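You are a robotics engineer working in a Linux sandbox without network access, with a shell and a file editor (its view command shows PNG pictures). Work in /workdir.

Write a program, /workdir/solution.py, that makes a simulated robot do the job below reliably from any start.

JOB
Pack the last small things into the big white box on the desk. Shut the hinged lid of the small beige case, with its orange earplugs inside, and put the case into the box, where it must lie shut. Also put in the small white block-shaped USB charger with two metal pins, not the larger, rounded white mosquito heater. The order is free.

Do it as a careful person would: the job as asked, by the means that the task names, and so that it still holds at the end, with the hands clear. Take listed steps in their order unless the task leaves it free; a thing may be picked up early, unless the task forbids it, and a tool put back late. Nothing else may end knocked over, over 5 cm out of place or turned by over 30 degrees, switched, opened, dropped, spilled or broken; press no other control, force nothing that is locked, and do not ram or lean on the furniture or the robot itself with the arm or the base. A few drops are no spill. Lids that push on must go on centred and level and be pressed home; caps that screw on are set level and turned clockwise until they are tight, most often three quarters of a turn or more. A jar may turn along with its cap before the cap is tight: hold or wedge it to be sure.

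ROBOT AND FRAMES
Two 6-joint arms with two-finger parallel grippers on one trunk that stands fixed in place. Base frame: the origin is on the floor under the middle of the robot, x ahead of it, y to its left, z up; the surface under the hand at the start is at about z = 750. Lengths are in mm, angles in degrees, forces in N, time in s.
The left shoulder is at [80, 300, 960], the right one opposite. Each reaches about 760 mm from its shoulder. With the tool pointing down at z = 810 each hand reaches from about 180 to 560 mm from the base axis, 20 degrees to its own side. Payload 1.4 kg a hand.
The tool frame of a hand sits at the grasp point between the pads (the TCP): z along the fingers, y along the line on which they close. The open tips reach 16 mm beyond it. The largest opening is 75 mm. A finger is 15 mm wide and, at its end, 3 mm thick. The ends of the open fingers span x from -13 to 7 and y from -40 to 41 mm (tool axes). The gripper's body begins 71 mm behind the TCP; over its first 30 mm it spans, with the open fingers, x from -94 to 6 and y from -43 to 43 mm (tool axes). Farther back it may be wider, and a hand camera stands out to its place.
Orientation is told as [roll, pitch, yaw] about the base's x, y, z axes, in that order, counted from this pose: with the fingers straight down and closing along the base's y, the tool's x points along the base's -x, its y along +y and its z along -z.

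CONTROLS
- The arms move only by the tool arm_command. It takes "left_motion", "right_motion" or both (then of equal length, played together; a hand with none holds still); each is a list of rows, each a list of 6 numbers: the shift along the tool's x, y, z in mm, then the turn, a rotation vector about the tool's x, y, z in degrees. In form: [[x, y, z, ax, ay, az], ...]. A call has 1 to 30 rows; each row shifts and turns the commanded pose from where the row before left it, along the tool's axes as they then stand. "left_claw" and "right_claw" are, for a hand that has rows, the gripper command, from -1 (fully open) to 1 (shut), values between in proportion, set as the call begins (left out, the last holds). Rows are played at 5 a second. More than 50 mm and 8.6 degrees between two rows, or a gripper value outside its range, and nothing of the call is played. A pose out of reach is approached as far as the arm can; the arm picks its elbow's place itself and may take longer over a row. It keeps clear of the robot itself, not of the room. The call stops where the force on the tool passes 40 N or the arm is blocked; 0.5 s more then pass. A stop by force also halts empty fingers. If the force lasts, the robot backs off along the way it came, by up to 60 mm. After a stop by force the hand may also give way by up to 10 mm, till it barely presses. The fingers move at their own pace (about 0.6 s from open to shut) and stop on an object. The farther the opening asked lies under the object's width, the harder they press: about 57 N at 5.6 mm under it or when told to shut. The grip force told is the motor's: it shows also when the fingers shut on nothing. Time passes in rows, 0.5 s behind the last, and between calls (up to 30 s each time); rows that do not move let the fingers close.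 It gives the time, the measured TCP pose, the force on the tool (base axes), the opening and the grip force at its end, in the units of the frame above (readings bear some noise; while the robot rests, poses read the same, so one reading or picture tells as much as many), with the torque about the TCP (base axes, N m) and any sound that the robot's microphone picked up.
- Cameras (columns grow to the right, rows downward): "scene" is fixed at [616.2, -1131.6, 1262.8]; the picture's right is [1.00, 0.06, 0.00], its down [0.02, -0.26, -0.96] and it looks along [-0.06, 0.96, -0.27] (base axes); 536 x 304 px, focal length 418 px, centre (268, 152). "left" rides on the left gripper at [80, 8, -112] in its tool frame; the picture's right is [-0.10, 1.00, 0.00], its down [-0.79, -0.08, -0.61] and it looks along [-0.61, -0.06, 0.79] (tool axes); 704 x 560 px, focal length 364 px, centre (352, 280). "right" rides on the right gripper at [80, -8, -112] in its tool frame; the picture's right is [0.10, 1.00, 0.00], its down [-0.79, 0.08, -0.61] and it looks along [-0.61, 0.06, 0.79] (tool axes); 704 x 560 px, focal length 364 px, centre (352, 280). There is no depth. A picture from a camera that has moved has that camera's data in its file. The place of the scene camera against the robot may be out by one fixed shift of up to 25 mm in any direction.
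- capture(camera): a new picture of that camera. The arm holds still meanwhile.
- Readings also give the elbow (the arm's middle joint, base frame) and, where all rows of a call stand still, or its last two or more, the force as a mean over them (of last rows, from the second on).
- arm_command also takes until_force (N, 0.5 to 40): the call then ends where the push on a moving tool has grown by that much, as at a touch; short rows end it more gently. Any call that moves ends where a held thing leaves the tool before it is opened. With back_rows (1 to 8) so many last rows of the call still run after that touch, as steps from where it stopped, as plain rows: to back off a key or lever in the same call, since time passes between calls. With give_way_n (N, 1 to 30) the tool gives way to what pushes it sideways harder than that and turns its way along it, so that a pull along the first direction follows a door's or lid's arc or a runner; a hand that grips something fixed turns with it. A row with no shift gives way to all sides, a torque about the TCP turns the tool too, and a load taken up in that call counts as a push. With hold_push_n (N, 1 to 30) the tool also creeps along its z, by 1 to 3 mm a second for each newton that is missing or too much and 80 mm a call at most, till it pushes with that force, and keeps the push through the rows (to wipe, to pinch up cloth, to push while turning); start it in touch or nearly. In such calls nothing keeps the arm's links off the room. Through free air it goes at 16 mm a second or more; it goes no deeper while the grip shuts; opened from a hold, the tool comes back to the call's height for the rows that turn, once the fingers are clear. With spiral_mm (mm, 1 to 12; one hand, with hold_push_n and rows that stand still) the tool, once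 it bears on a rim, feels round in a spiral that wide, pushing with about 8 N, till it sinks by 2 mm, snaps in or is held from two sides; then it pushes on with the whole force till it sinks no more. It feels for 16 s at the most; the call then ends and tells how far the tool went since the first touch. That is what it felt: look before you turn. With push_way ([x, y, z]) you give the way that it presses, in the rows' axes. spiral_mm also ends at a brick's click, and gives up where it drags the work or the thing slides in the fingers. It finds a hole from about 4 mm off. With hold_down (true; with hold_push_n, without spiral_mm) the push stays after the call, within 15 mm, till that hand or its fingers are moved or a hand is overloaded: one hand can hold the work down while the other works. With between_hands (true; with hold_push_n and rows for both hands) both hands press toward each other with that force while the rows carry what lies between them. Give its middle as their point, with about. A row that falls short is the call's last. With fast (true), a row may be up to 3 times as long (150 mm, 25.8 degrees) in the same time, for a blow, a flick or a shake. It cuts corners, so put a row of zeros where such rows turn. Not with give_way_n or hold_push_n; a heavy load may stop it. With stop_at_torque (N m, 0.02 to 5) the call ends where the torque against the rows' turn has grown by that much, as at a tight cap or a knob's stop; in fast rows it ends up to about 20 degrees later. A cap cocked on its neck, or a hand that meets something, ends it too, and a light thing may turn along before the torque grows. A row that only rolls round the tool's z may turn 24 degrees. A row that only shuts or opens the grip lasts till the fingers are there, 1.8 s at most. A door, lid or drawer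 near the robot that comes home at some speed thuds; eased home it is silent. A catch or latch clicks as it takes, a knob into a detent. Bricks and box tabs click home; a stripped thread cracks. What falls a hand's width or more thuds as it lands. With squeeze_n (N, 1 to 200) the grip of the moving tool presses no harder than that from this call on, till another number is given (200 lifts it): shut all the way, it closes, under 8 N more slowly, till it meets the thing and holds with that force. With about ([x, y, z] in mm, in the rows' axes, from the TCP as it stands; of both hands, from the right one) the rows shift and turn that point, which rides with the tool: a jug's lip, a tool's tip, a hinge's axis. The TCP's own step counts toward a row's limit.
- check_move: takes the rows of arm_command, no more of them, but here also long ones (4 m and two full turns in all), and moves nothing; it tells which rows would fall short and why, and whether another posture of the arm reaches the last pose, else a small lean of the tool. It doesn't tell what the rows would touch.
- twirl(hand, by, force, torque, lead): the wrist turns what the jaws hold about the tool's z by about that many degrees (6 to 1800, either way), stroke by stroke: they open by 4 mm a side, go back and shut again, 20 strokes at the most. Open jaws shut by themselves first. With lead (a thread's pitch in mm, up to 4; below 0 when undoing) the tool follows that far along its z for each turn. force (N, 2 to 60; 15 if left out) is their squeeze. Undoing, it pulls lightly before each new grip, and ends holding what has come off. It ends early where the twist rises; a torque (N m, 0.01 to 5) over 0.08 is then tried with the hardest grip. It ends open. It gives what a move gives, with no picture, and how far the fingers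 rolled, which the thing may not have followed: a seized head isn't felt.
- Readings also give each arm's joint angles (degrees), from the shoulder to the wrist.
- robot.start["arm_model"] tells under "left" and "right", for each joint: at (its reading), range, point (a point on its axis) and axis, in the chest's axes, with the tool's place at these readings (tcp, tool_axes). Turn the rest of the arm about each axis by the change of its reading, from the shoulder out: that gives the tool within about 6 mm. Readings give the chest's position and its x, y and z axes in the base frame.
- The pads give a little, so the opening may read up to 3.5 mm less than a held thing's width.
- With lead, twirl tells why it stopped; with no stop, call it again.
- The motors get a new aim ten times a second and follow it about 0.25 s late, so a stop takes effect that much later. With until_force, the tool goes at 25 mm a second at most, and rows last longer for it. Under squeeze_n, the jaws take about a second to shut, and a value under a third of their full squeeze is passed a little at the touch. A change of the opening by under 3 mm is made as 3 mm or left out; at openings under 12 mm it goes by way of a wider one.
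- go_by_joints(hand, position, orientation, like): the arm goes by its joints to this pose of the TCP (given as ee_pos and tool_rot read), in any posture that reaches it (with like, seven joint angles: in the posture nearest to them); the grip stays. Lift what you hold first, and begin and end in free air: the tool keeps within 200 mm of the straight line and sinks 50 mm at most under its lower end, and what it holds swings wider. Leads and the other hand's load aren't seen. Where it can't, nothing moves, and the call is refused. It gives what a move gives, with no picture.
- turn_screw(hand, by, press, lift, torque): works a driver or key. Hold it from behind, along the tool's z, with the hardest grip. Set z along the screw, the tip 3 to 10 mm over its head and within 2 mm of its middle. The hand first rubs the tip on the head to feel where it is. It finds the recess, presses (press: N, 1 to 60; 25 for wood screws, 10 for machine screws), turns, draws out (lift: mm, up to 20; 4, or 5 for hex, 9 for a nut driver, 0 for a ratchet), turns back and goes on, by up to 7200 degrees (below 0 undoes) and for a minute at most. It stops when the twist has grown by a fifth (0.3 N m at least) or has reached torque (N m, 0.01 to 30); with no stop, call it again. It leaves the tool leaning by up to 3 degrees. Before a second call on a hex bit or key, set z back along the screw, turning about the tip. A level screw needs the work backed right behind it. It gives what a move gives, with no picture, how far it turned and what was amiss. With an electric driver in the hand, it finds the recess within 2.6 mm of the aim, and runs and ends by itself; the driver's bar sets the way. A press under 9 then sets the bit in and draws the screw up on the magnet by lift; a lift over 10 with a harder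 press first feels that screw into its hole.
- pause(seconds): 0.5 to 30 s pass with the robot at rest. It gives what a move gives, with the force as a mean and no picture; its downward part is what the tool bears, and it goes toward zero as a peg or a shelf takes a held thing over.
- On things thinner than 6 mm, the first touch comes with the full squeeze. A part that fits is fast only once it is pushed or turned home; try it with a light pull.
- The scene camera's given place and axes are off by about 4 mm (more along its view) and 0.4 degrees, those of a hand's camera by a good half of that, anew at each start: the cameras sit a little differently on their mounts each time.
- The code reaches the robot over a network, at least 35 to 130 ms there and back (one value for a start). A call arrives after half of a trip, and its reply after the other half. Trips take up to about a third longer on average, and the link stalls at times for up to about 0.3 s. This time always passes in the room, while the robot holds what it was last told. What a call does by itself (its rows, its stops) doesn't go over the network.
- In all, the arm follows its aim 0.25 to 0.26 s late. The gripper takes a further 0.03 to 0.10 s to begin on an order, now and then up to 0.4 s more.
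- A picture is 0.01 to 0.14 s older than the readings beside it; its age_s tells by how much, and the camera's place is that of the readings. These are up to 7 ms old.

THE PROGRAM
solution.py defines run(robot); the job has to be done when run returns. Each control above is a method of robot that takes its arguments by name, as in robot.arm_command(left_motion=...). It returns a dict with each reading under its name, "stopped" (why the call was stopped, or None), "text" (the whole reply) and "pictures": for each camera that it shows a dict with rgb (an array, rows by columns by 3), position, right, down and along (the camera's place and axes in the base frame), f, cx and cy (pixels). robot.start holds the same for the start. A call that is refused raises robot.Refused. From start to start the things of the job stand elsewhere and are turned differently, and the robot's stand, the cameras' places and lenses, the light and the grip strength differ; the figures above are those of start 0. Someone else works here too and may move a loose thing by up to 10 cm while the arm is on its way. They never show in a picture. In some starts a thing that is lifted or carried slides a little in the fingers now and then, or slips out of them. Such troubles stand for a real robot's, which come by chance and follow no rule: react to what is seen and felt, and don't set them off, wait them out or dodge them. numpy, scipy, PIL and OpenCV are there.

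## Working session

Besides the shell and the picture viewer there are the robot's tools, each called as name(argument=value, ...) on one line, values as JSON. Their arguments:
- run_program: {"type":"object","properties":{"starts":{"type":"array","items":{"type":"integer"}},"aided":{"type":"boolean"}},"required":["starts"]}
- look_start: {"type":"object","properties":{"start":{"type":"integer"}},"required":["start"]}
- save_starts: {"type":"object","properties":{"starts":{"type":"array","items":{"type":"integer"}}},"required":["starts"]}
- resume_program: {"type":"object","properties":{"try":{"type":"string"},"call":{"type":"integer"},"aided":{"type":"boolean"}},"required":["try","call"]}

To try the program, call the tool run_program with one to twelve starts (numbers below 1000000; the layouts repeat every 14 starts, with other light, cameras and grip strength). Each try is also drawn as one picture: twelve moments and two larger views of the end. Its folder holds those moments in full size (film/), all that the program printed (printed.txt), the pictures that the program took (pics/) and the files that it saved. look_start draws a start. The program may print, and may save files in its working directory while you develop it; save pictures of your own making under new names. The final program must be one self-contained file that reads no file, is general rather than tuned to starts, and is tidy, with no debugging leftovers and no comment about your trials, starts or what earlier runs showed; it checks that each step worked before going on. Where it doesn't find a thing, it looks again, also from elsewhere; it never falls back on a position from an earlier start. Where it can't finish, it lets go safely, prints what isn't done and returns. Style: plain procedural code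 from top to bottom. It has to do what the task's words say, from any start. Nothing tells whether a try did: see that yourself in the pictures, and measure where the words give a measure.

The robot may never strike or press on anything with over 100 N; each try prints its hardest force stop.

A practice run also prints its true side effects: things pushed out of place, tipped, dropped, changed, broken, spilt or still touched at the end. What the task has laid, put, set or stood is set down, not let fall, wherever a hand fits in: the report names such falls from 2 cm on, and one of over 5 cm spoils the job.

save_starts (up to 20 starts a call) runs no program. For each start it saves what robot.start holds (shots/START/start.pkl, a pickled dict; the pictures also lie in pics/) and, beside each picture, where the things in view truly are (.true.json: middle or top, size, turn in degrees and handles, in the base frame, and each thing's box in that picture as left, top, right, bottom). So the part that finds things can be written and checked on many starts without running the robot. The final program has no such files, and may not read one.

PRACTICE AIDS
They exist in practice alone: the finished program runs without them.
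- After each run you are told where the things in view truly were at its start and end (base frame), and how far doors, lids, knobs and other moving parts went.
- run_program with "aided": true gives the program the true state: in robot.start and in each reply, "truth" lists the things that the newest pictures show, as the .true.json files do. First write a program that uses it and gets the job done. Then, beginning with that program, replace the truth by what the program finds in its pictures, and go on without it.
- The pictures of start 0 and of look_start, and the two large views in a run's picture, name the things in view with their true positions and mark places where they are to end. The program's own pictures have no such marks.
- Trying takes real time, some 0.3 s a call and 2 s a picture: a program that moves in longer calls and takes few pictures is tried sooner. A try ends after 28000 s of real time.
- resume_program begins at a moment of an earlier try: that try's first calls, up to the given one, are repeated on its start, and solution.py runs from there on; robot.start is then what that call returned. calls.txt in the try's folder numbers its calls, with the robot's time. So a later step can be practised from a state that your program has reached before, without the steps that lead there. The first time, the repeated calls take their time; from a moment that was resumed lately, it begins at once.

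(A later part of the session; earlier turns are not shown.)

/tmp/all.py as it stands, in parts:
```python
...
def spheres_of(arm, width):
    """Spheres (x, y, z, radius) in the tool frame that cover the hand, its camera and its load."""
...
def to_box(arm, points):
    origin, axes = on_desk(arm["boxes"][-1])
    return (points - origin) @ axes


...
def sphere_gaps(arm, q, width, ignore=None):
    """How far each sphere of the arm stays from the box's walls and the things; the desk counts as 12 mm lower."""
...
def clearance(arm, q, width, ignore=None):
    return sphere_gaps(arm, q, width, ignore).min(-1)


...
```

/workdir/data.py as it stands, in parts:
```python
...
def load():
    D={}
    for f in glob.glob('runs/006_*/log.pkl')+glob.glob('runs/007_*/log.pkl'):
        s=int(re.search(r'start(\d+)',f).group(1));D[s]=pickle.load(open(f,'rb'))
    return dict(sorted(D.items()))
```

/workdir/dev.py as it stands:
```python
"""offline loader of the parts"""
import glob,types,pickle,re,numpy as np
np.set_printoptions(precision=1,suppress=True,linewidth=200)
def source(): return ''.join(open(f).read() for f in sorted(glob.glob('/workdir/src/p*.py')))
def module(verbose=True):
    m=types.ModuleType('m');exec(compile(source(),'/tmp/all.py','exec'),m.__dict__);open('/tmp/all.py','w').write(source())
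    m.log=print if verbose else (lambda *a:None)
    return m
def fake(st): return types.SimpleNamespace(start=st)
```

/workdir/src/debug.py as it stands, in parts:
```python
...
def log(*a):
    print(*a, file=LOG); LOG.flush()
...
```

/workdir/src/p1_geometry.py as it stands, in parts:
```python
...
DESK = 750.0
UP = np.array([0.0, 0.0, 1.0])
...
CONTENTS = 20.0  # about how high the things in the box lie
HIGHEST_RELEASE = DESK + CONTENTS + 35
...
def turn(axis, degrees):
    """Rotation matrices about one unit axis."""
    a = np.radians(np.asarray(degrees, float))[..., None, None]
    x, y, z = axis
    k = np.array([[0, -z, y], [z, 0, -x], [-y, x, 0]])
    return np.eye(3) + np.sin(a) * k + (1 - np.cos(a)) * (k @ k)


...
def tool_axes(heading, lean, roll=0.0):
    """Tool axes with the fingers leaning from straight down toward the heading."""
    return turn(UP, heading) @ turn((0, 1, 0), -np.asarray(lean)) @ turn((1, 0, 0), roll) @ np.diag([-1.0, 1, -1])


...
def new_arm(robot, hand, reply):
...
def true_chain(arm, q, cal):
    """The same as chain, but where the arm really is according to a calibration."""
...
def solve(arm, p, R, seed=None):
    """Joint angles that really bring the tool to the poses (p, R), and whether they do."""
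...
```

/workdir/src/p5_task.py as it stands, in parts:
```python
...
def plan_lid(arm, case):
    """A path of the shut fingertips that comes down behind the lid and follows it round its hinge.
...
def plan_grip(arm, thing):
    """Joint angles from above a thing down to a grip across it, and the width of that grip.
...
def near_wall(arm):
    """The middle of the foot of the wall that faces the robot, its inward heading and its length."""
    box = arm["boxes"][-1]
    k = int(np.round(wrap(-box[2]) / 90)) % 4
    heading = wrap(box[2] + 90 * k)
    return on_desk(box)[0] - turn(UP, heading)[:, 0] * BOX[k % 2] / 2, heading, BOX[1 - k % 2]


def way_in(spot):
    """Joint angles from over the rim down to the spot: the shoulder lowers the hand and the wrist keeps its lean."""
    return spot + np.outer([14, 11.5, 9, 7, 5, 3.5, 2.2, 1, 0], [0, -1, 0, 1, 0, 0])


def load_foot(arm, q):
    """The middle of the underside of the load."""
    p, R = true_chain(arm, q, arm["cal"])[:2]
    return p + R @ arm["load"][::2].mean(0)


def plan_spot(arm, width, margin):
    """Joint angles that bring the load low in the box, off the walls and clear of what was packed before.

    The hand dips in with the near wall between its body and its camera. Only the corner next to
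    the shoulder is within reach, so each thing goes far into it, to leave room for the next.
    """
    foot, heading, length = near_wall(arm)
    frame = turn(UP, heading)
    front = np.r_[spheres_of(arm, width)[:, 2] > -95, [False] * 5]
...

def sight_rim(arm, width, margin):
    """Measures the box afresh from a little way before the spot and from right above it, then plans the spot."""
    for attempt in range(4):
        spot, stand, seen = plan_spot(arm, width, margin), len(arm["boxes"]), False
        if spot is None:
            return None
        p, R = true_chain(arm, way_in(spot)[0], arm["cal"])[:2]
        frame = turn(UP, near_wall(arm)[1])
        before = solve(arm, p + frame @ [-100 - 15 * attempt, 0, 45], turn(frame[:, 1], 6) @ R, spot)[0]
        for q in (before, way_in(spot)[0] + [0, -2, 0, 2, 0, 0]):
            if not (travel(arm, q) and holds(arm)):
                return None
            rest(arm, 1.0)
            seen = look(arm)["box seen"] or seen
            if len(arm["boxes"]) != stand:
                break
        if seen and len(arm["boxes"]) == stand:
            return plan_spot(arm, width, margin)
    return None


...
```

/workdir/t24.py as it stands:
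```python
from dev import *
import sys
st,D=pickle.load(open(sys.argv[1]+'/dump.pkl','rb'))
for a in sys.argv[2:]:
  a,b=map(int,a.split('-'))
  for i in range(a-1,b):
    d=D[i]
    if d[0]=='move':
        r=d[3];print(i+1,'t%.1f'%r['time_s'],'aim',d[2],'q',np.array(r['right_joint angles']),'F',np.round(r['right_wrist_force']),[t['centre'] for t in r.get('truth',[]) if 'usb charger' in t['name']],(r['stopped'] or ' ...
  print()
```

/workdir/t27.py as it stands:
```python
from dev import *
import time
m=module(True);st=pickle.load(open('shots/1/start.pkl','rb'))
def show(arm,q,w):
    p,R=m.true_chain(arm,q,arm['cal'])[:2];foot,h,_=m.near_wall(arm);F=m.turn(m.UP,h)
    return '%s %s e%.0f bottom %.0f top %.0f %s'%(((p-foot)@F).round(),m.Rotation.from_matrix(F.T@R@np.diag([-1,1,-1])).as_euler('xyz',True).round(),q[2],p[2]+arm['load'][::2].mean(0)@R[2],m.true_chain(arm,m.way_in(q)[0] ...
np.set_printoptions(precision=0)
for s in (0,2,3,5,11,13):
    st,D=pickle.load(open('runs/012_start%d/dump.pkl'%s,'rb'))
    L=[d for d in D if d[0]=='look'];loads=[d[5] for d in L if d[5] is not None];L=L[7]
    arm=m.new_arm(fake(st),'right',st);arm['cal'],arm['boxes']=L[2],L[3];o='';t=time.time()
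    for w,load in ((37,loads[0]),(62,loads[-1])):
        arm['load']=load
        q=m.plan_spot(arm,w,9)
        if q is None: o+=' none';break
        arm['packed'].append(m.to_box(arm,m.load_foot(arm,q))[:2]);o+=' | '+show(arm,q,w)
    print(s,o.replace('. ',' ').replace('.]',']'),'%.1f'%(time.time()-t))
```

```bash
cd /workdir; python3 sm.py 021; python3 - <<'E'
import pickle,numpy as np
for s in (2,11,23,24,25,26,27,28):
    st,D=pickle.load(open('runs/021_start%d/dump.pkl'%s,'rb'))
    L=[d for d in D if d[0]=='look'];print(s,np.round(L[8][2][:6],1),np.round(L[8][2][24:],1),np.round(L[8][3][-1]))
E
```

```text
start2 t599 lid2 grip8 entry2 case 730,-83,766 t12 chg 708,-129,785 t90 | chg rel 707,-123,788 100:the force on the tool passed 123:the force on the tool passed 167:the force on the tool passed 183:the force on the tool passed 213:the force on the tool passed 234:the force on the tool passed 281:the force on the tool passed case rel 702,-77,794 | news ['1412 0', '3736 0']
start11 t224 lid2 grip2 entry2 case 739,-77,766 t14 chg 724,-128,785 t90 | chg rel 720,-123,804 case rel 717,-78,803 | news ['560 0', '3396 0']
start23 t226 lid2 grip2 entry2 case 737,-66,767 t19 chg 720,-124,785 t90 | chg rel 716,-116,790 case rel 712,-71,787 | news ['1384 0', '3116 0']
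start24 t243 lid2 grip2 entry2 case 738,-71,766 t19 chg 722,-125,785 t90 | chg rel 719,-119,792 case rel 707,-74,788 | news ['1104 0', '3180 0']
start25 t283 lid2 grip2 entry2 case 735,-70,767 t19 chg 720,-129,785 t90 | chg rel 718,-123,802 case rel 711,-75,796 | news ['120 0', '4176 0']
start26 t233 lid2 grip2 entry2 case 739,-68,767 t20 chg 727,-128,785 t90 | chg rel 725,-124,794 case rel 716,-73,793 | news ['440 0', '3148 0']
start27 t229 lid2 grip2 entry2 case 742,-60,765 t15 chg 720,-122,785 t90 | chg rel 718,-121,798 case rel 716,-69,795 | news ['500 0', '3372 0']
start28 t224 lid2 grip2 entry2 case 725,-132,768 t15 chg 727,-180,785 t90 | chg rel 724,-170,790 case rel 706,-126,779 | news ['904 0', '2920 0']
2 [ 0.  -0.2  2.1  6.4  0.5  0.4] [ 3.9  1.  -0.6] [706. -23.  -2.]
11 [-0.   0.5 -0.  -3.7 -2.   3.6] [ 4.5  0.1 -0.8] [751.  -3.  -1.]
23 [ 0.   0.  -0.   0.7  2.1  0.1] [ 1.   0.4 -0.4] [737. -22.  -1.]
24 [-0.   0.1  1.6 -0.5 -2.2 -0. ] [ 3.4  0.2 -0.4] [727.  -5.   0.]
25 [-0.   1.  -0.4 -3.4 -2.1  3.1] [ 7.   0.3 -0.9] [747.   0.  -0.]
26 [ 0.   0.3  0.3 -2.   1.1 -0.2] [ 1.6  0.3 -0.6] [743. -18.  -1.]
27 [ 0.   1.  -0.8 -3.6 -0.5 -1.5] [ 4.   0.1 -0.9] [751.  -9.  -1.]
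28 [-0.   0.5 -0.7  1.3 -0.8  2.5] [ 1.6  0.1 -1.2] [731. -60.  -1.]
```

```bash
cd /workdir; grep 'spot\|entry' runs/021_start2/log.txt | cut -c1-150 | head -12; python3 t24.py runs/021_start2 98-101 121-123 211-213 279-283
```

```text
  spot [ 675. -132.  770.] [ 21.  71.  42.  18. 114.  15.   0.] -0.0
  spot [ 673. -132.  770.] [ 21.  70.  44.  17. 114.  15.   0.] -0.0
 entry [[644.0, -137.0, 915.0], [661.0, -130.0, 839.0], [666.0, -128.0, 796.0]] [18. 11. 12. 11. 10.  9.  9. 10.  7.] [ 21.  70.  44.  17. 114.  15.]
  spot [667. -81. 770.] [21. 75. 32. 27. 98. 20.  0.] -0.0
  spot [693. -79. 776.] [ 21.  78.  28.  22. 100.  19.   0.] -0.0
  spot [669. -81. 770.] [21. 77. 29. 28. 98. 20.  0.] -0.0
  spot [670. -80. 770.] [20. 77. 28. 29. 98. 20.  0.] -0.0
  spot [674. -80. 770.] [21. 73. 36. 22. 99. 20.  0.] -0.0
  spot [688. -79. 772.] [ 21.  78.  28.  24. 100.  20.   0.] -0.0
  spot [674. -79. 770.] [21. 73. 36. 22. 99. 20.  0.] -0.0
  spot [688. -80. 772.] [ 21.  78.  28.  24. 100.  20.   0.] 0.0
  spot [672. -81. 771.] [20. 77. 28. 29. 98. 20.  0.] -0.0
98 t176.4 aim [26.4 29.7 73.9 37.  98.7 26.6] q [26.3 30.7  0.  73.6 36.9 98.7 26. ] F [6. 3. 1.] [[707.0, -123.0, 785.0]] 
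100 t182.2 aim [20.5 61.4 28.9 44.1 97.6 19.8] q [21.  61.   0.  32.2 44.1 97.7 20.4] F [-8. -3. -2.] [[707.0, -123.0, 785.0]] stopped in row 25 (right hand): the force on the tool passed
101 t188.8 aim [ 49.4  44.6  82.7  18.5 121.8  44.8] q [ 49.2  42.8   0.   83.5  17.4 121.9  44.1] F [-0.  0.  2.] [[707.0, -123.0, 785.0]] 

121 t226.8 aim [24.3 36.7 61.6 41.5 97.8 24.6] q [24.6 35.8  0.  63.3 40.1 98.5 24.9] F [-1. -0. -2.] [[707.0, -123.0, 785.0]] 
123 t232.8 aim [20.4 61.8 27.7 45.1 97.6 19.9] q [20.5 59.7  0.  34.1 43.3 97.7 20.3] F [14.  5.  2.] [[707.0, -123.0, 785.0]] stopped in row 26 (right hand): the force on the tool passed

211 t424.2 aim [20.8 56.9 38.8 34.9 99.8 19.8] q [ 21.2  57.6   0.   38.7  35.5 100.1  20.5] F [-8. -4. -3.] [[707.0, -123.0, 785.0]] 
213 t428.8 aim [20.8 61.4 33.1 36.2 99.9 19.8] q [21.  63.   0.  33.1 38.5 99.8 19.7] F [13.  6.  1.] [[707.0, -123.0, 785.0]] stopped in row 11 (right hand): the force on the tool passed

279 t571.2 aim [20.9 71.7 33.2 24.3 99.9 19.1] q [ 20.8  71.4   0.   33.6  25.4 100.1  19.3] F [-12.  -5.  -1.] [[706.0, -124.0, 785.0]] 
280 t572.3 aim [20.9 72.9 33.2 22.4 99.9 19.1] q [20.7 73.3  0.  33.2 22.7 99.7 19.2] F [10.  4. -1.] [[707.0, -124.0, 785.0]] 
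281 t573.5 aim [ 21.   73.7  33.2  21.4 100.1  19.1] q [20.8 74.   0.  33.7 21.4 99.7 19.2] F [14.  6. -2.] [[706.0, -124.0, 785.0]] stopped in row 3 (right hand): the force on the tool passed 
282 t575.1 aim [20.8 74.  33.7 21.4 99.7 19.2] q [20.8 73.8  0.  33.6 20.6 99.7 19.2] F [15.  6. -2.] [[707.0, -125.0, 785.0]] 
283 t576.7 aim [20.8 74.  33.7 21.4 99.7 19.2] q [20.8 73.3  0.  34.3 20.5 99.7 19.2] F [10.  4. -1.] [[708.0, -129.0, 785.0]] 
```

```bash
cd /workdir; python3 - <<'E'
import pickle,numpy as np,cv2
rows=[]
for s in (11,25,26,27):
    P=pickle.load(open('runs/021_start%d/peeks.pkl'%s,'rb'))
    f=lambda p:np.uint8(np.clip((np.exp(p['colours'])-10)*1.3,0,255)*p['shown'][...,None])
    ims=[f(P[0][0]),f(P[0][1]),np.uint8(P[0][2])[...,None].repeat(3,2)*255,f(P[-1][1]),np.uint8(P[-1][2])[...,None].repeat(3,2)*255]
    rows.append(np.concatenate([i[::-1,::-1] for i in ims],1))
im=np.concatenate(rows,0);cv2.imwrite('m.png',cv2.resize(im[...,::-1],None,fx=1.5,fy=1.5))
E
ls runs/021_start26/pics | tr '\n' ' '; grep -n 'news' -B3 runs/021_start26/log.txt | grep LOOK | cut -c1-30
```

```text
000_left.json 000_left.png 000_right.json 000_right.png 000_scene.json 000_scene.png 002_right.json 002_right.png 005_right.json 005_right.png 007_right.json 007_right.png 010_right.json 010_right.png 012_right.json 012_right.png 015_right.json 015_right.png 017_right.json 017_right.png 020_right.json 020_right.png 023_right.json 023_right.png 025_right.json 025_right.png 041_right.json 041_right.png 045_right.json 045_right.png 073_right.json 073_right.png 075_right.json 075_right.png 078_right.json 078_right.png 090_right.json 090_right.png 108_right.json 108_right.png 112_right.json 112_right.png 126_right.json 126_right.png 129_right.json 129_right.png 154_right.json 154_right.png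 143-   @57 LOOK True {}
296-   @126 LOOK True {}
```

View /workdir/m.png

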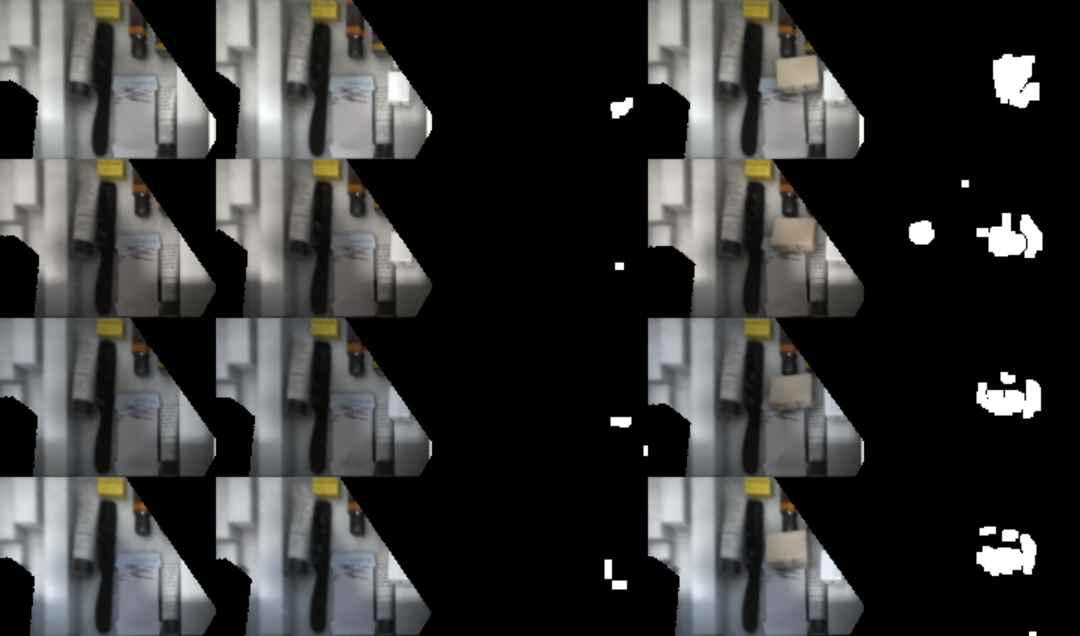

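```bash
cd /workdir; python3 - <<'E'
import cv2,numpy as np
a=[cv2.imread('runs/021_start26/pics/%s_right.png'%k) for k in ('073','154')]
cv2.imwrite('m.png',np.concatenate(a,1))
E
```

```text
(no output)
```

View /workdir/m.png

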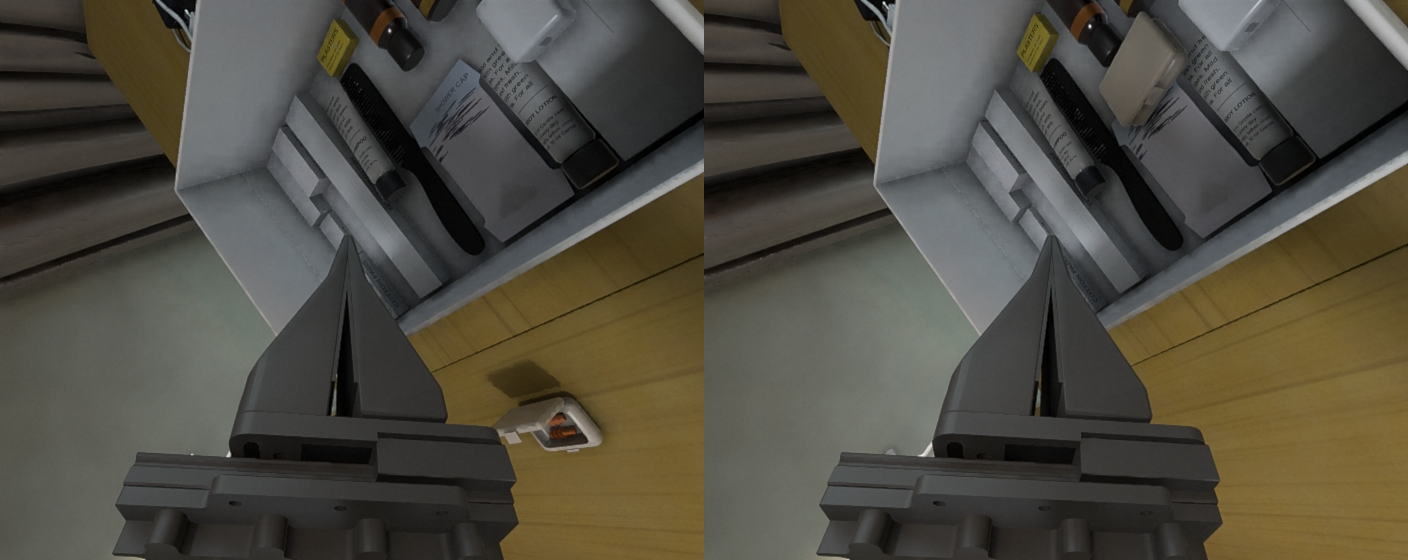

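```bash
cd /workdir; python3 - <<'E'
s=open('src/p5_task.py').read()
a=s.index('def plan_spot'); b=s.index('def sight_rim')
s=s[:a]+'''def plan_spot(arm, lane, width, margin):
    """Joint angles that bring the load low in the box, a lane's distance from the wall on the arm's side.

    The hand dips in with the near wall between its body and its camera; the margin is for its
    front part. Where reach is to spare, the elbow bends more and the margin grows.
    """
    foot, heading, length = near_wall(arm)
    frame = turn(UP, heading)
    along = arm["side"] * (length / 2 - lane)
    front = np.r_[spheres_of(arm, width)[:, 2] > -95, [False] * 5]

    def limits(x):
        q, spare = x[:6], x[6]
        gaps = sphere_gaps(arm, way_in(q)[4:], width).min(0) - np.where(front, margin + spare, margin - 2)
        slant = 100 * true_chain(arm, q, arm["cal"])[1][2, 1]
        depth, aside, height = (load_foot(arm, q) - foot) @ frame - [55, along, CONTENTS]
        return np.r_[gaps, depth, height, 1 - aside, 1 + aside, 14 - slant, 14 + slant]

    leans = np.arange(40, 64, 4)
    seeds = solve(arm, foot + np.c_[32 + leans, along + 0 * leans, 20 + leans] @ frame.T, tool_axes(heading, leans))[0]
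    fits = [minimize(lambda x: (load_foot(arm, x[:6])[2] - DESK - 0.3 * x[2] - 0.3 * x[6]) / 10, np.r_[seed, 0],
                     method="SLSQP", bounds=[*arm["range"], (0, 4)], constraints={"type": "ineq", "fun": limits},
                     options={"maxiter": 60, "ftol": 1e-3}) for seed in seeds[::2]]
    for fit in sorted(fits, key=lambda fit: fit.fun):
        spot = fit.x[:6]
        log("  spot", np.round(load_foot(arm, spot)), np.round(fit.x), np.round(limits(fit.x).min(), 1))  #D
        if (limits(fit.x).min() > -1 and load_foot(arm, spot)[2] < HIGHEST_RELEASE - 3
                and clearance(arm, way_in(spot), width).min() > 2):
            return spot
    return None


'''+s[b:]
s=s.replace('leans = np.arange(40, 64, 4)','leans = np.array([42, 50, 58])').replace('seeds[::2]','seeds')
open('src/p5_task.py','w').write(s)
s=open('t27.py').read()
s=s.replace("for w,load in ((37,loads[0]),(62,loads[-1]))","for w,load,lane in ((37,loads[0],48),(62,loads[-1],97))").replace("plan_spot(arm,w,9)","plan_spot(arm,lane,w,9)").replace("arm['packed'].append(m.to_box(arm,m.load_foot(arm,q))[:2]);","")
open('t27.py','w').write(s)
E
python3 t27.py | cut -c1-200 | grep spot | paste - -
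cat > t29.py <<'E'
from dev import *
import sys
from multiprocessing import Pool
m=module(False)
st,D=pickle.load(open('runs/021_start27/dump.pkl','rb'))
L=[d for d in D if d[0]=='look'][7]
def f(a):
    name,x,y,dy=a
    arm=m.new_arm(fake(st),'right',st);arm['cal'],arm['boxes']=L[2],L[3];dx=L[3][-1][0]-736
    T=lambda sh,yaw,lid:{'shape':sh,'state':np.array([x+dx,y,yaw+dy,lid,0.])}
    if name=='case':
        k=sum(b*(p is None) for b,p in ((1,m.plan_lid(arm,T('case',0,100))),(2,m.plan_lid(arm,T('case',0,50))),(4,m.plan_grip(arm,T('case',0,0)))))
    else: k=4*(m.plan_grip(arm,T('charger',90,0)) is None)
    return '.' if k==0 else str(k)
with Pool(8) as P:
  for name,cx,cy in (('case',480,50),('charger',500,-138)):
    xs=np.arange(cx+100,cx-101,-20);ys=np.arange(cy+100,cy-101,-40);dys=(0,40,-40,90)
    r=np.array(P.map(f,[(name,x,y,d) for x in xs for d in dys for y in ys])).reshape(len(xs),len(dys),-1)
    print(name,ys)
    for x,row in zip(xs,r): print(x,'  '.join(''.join(c) for c in row))
E
nproc; time OMP_NUM_THREADS=1 OPENBLAS_NUM_THREADS=1 python3 t29.py
```

```text
  spot [ 703. -161.  770.] [ 15.  76.  35.  26. 105.   9.   0.] -0.0	  spot [ 704. -114.  776.] [16. 75. 39. 20. 97. 14.  0.] -0.0
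  spot [ 681. -124.  770.] [ 21.  67.  53.   7. 111.  13.   0.] 0.0	  spot [670. -77. 770.] [21. 73. 37. 21. 98. 21.  0.] -0.0
  spot [ 648. -126.  744.] [ 19.  79.  28.  45. 106.  10.   0.] -36.0	  spot [ 726. -101.  782.] [ 21.  80.  28.  23. 112.  10.   0.] -0.0
  spot [598. -62. 770.] [ 28.  58.  68.  20. 113.  16.   0.] -85.9	  spot [678. -70. 774.] [ 24.  79.  28.  34. 111.  11.   0.] -20.0
  spot [723. -54. 787.] [ 21.  81.  28.  20. 102.  12.   0.] -0.0	  spot [ 656. -132.  755.] [ 18.  78.  28.  44. 103.  18.   0.] -23.8
  spot [ 719. -113.  777.] [ 20.  80.  28.  25. 110.  18.   0.] -0.0	  spot [718. -65. 784.] [ 21.  80.  28.  22. 100.  21.   0.] -0.0
  spot [ 667. -128.  701.] [ 19.  85.  28.  37. 107.  10.   0.] -68.8	  spot [ 578. -157.  721.] [17. 68. 54. 44. 98.  4.  0.] -109.6
  spot [ 737. -106.  786.] [ 21.  81.  28.  21. 114.  14.   0.] -0.0	  spot [688. -79. 721.] [ 24.  86.  28.  27. 113.  10.   0.] -49.5
  spot [ 616. -126.  757.] [18. 54. 82.  5. 99. 17.  0.] -71.8	  spot [739. -59. 836.] [ 14.  79.  28.  16.  63. -28.   0.] -0.0
  spot [ 631. -142.  719.] [ 18.  81.  28.  50. 103.  16.   0.] -59.3	  spot [ 696. -125.  742.] [ 19.  81.  28.  34. 105.  14.   0.] -28.3
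  spot [ 737. -112.  784.] [ 20.  80.  28.  23. 111.  16.   0.] 0.0	  spot [690. -83. 720.] [ 23.  85.  28.  27. 110.  15.   0.] -50.1
  spot [669. -86. 757.] [ 23.  80.  28.  38. 108.  17.   0.] -29.6	  spot [714. -65. 821.] [19. 76. 28. 29. 93. 15.  0.] -0.0
2
case [150 110  70  30 -10 -50]
580 777111  777555  775555  777...
560 775111  7711..  77....  775...
540 751...  731...  7.....  75....
520 75....  31....  5.....  75....
500 5.....  11....  ......  5.....
480 5.....  1.....  ......  5.....
460 ......  1.....  ......  ......
440 ......  ......  ......  ......
420 ......  ......  ......  ......
400 ......  ......  ......  ......
380 ......  ......  ......  ......
charger [ -38  -78 -118 -158 -198 -238]
600 444444  44444.  444...  ......
580 444444  444...  444...  ......
560 4.....  44....  ......  ......
540 ......  4.....  ......  ......
520 ......  4.....  ......  ......
500 ......  ......  ......  ......
480 ......  ......  ......  ......
460 ......  ......  ......  ......
440 ......  ......  ......  ......
420 ......  ......  ......  ......
400 ......  ......  ......  ......
real	1m32.137s
user	2m58.256s
sys	0m3.829s
```

```bash
cd /workdir; python3 - <<'E'
s=open('src/p5_task.py').read()
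a=s.index('    leans = np.array([42, 50, 58])'); b=s.index('def sight_rim')
s=s[:a]+'''    def improve(x):
        bounds = np.clip(x[:6, None] + [-9, 9], arm["range"][:, :1], arm["range"][:, 1:])
        return minimize(lambda x: (load_foot(arm, x[:6])[2] - DESK - 0.3 * x[2] - 0.3 * x[6]) / 10, x, method="SLSQP",
                        bounds=[*bounds, (0, 4)], constraints={"type": "ineq", "fun": limits},
                        options={"maxiter": 40, "ftol": 1e-3})

    leans, depths, heights = np.mgrid[42:63:4, 60:100:6, 50:85:8].reshape(3, -1)
    seeds = solve(arm, foot + np.c_[depths, along + 0 * leans, heights] @ frame.T, tool_axes(heading, leans))[0]
    seeds = sorted(np.c_[seeds, 0 * leans], key=lambda x: load_foot(arm, x[:6])[2] - 4 * np.minimum(limits(x), 0).min())
    for fit in sorted((improve(improve(seed).x) for seed in seeds[:3]), key=lambda fit: fit.fun):
        spot = fit.x[:6]
        log("  spot", np.round(load_foot(arm, spot)), np.round(fit.x), np.round(limits(fit.x).min(), 1))  #D
        if (limits(fit.x).min() > -1 and load_foot(arm, spot)[2] < HIGHEST_RELEASE - 3
                and clearance(arm, way_in(spot), width).min() > 2):
            return spot
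    return None


'''+s[b:]
open('src/p5_task.py','w').write(s)
E
cat > t27.py <<'E'
from dev import *
import time,sys
m=module(False)
for d in sorted(glob.glob('runs/021_*')+glob.glob('runs/012_*')):
    st,D=pickle.load(open(d+'/dump.pkl','rb'))
    L=[d for d in D if d[0]=='look'];loads=[d[5] for d in L if d[5] is not None];L=L[7]
    arm=m.new_arm(fake(st),'right',st);arm['cal'],arm['boxes']=L[2],L[3];o='';t=time.time()
    for w,load,lane in ((37,loads[0],48),(62,loads[-1],97)):
        arm['load']=load
        for mg in (9,13):
            q=m.plan_spot(arm,lane+mg-9,w,mg)
            o+=' | '+('none' if q is None else '%d %d %d e%d'%(*(m.to_box(arm,m.load_foot(arm,q))+[736,-13,750]),q[2]))
    print(d[5:],o,'%.1f'%(time.time()-t))
E
OMP_NUM_THREADS=1 python3 t27.py
```

```text
012_start0  | 705 -115 770 e35 | 711 -111 780 e32 | 706 -68 775 e37 | 710 -64 785 e33 2.2
012_start11  | 721 -115 786 e28 | 726 -111 794 e30 | 721 -68 793 e28 | none 2.4
012_start13  | 723 -115 783 e28 | 728 -111 793 e31 | 719 -68 789 e28 | 723 -64 799 e28 2.4
012_start2  | 710 -115 770 e40 | 704 -111 770 e30 | 701 -68 770 e38 | 703 -64 777 e30 2.0
012_start3  | 721 -115 783 e31 | 722 -111 791 e29 | 716 -68 786 e28 | 721 -64 797 e30 2.4
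012_start5  | 717 -115 778 e30 | 720 -111 788 e28 | 716 -68 785 e29 | 719 -64 795 e29 2.3
021_start11  | 720 -115 788 e28 | 725 -111 796 e28 | 720 -68 793 e28 | none 2.5
021_start2  | 709 -115 770 e47 | 703 -111 770 e30 | 697 -68 772 e34 | 701 -64 780 e30 2.2
021_start23  | 711 -115 773 e29 | 716 -111 784 e28 | 710 -68 780 e32 | 716 -64 792 e30 2.5
021_start24  | 709 -115 771 e29 | 715 -111 783 e30 | 712 -68 781 e31 | 718 -64 794 e33 2.2
021_start25  | 722 -115 783 e28 | 724 -111 792 e31 | 720 -68 788 e28 | 724 -64 798 e28 2.8
021_start26  | 718 -115 771 e28 | 722 -111 783 e29 | 717 -68 785 e31 | 720 -64 795 e30 2.8
021_start27  | 721 -115 785 e28 | 722 -111 793 e28 | 720 -68 790 e31 | 723 -64 799 e28 3.3
021_start28  | 713 -115 770 e46 | 711 -111 774 e35 | 703 -68 774 e32 | 709 -64 784 e31 2.7
```

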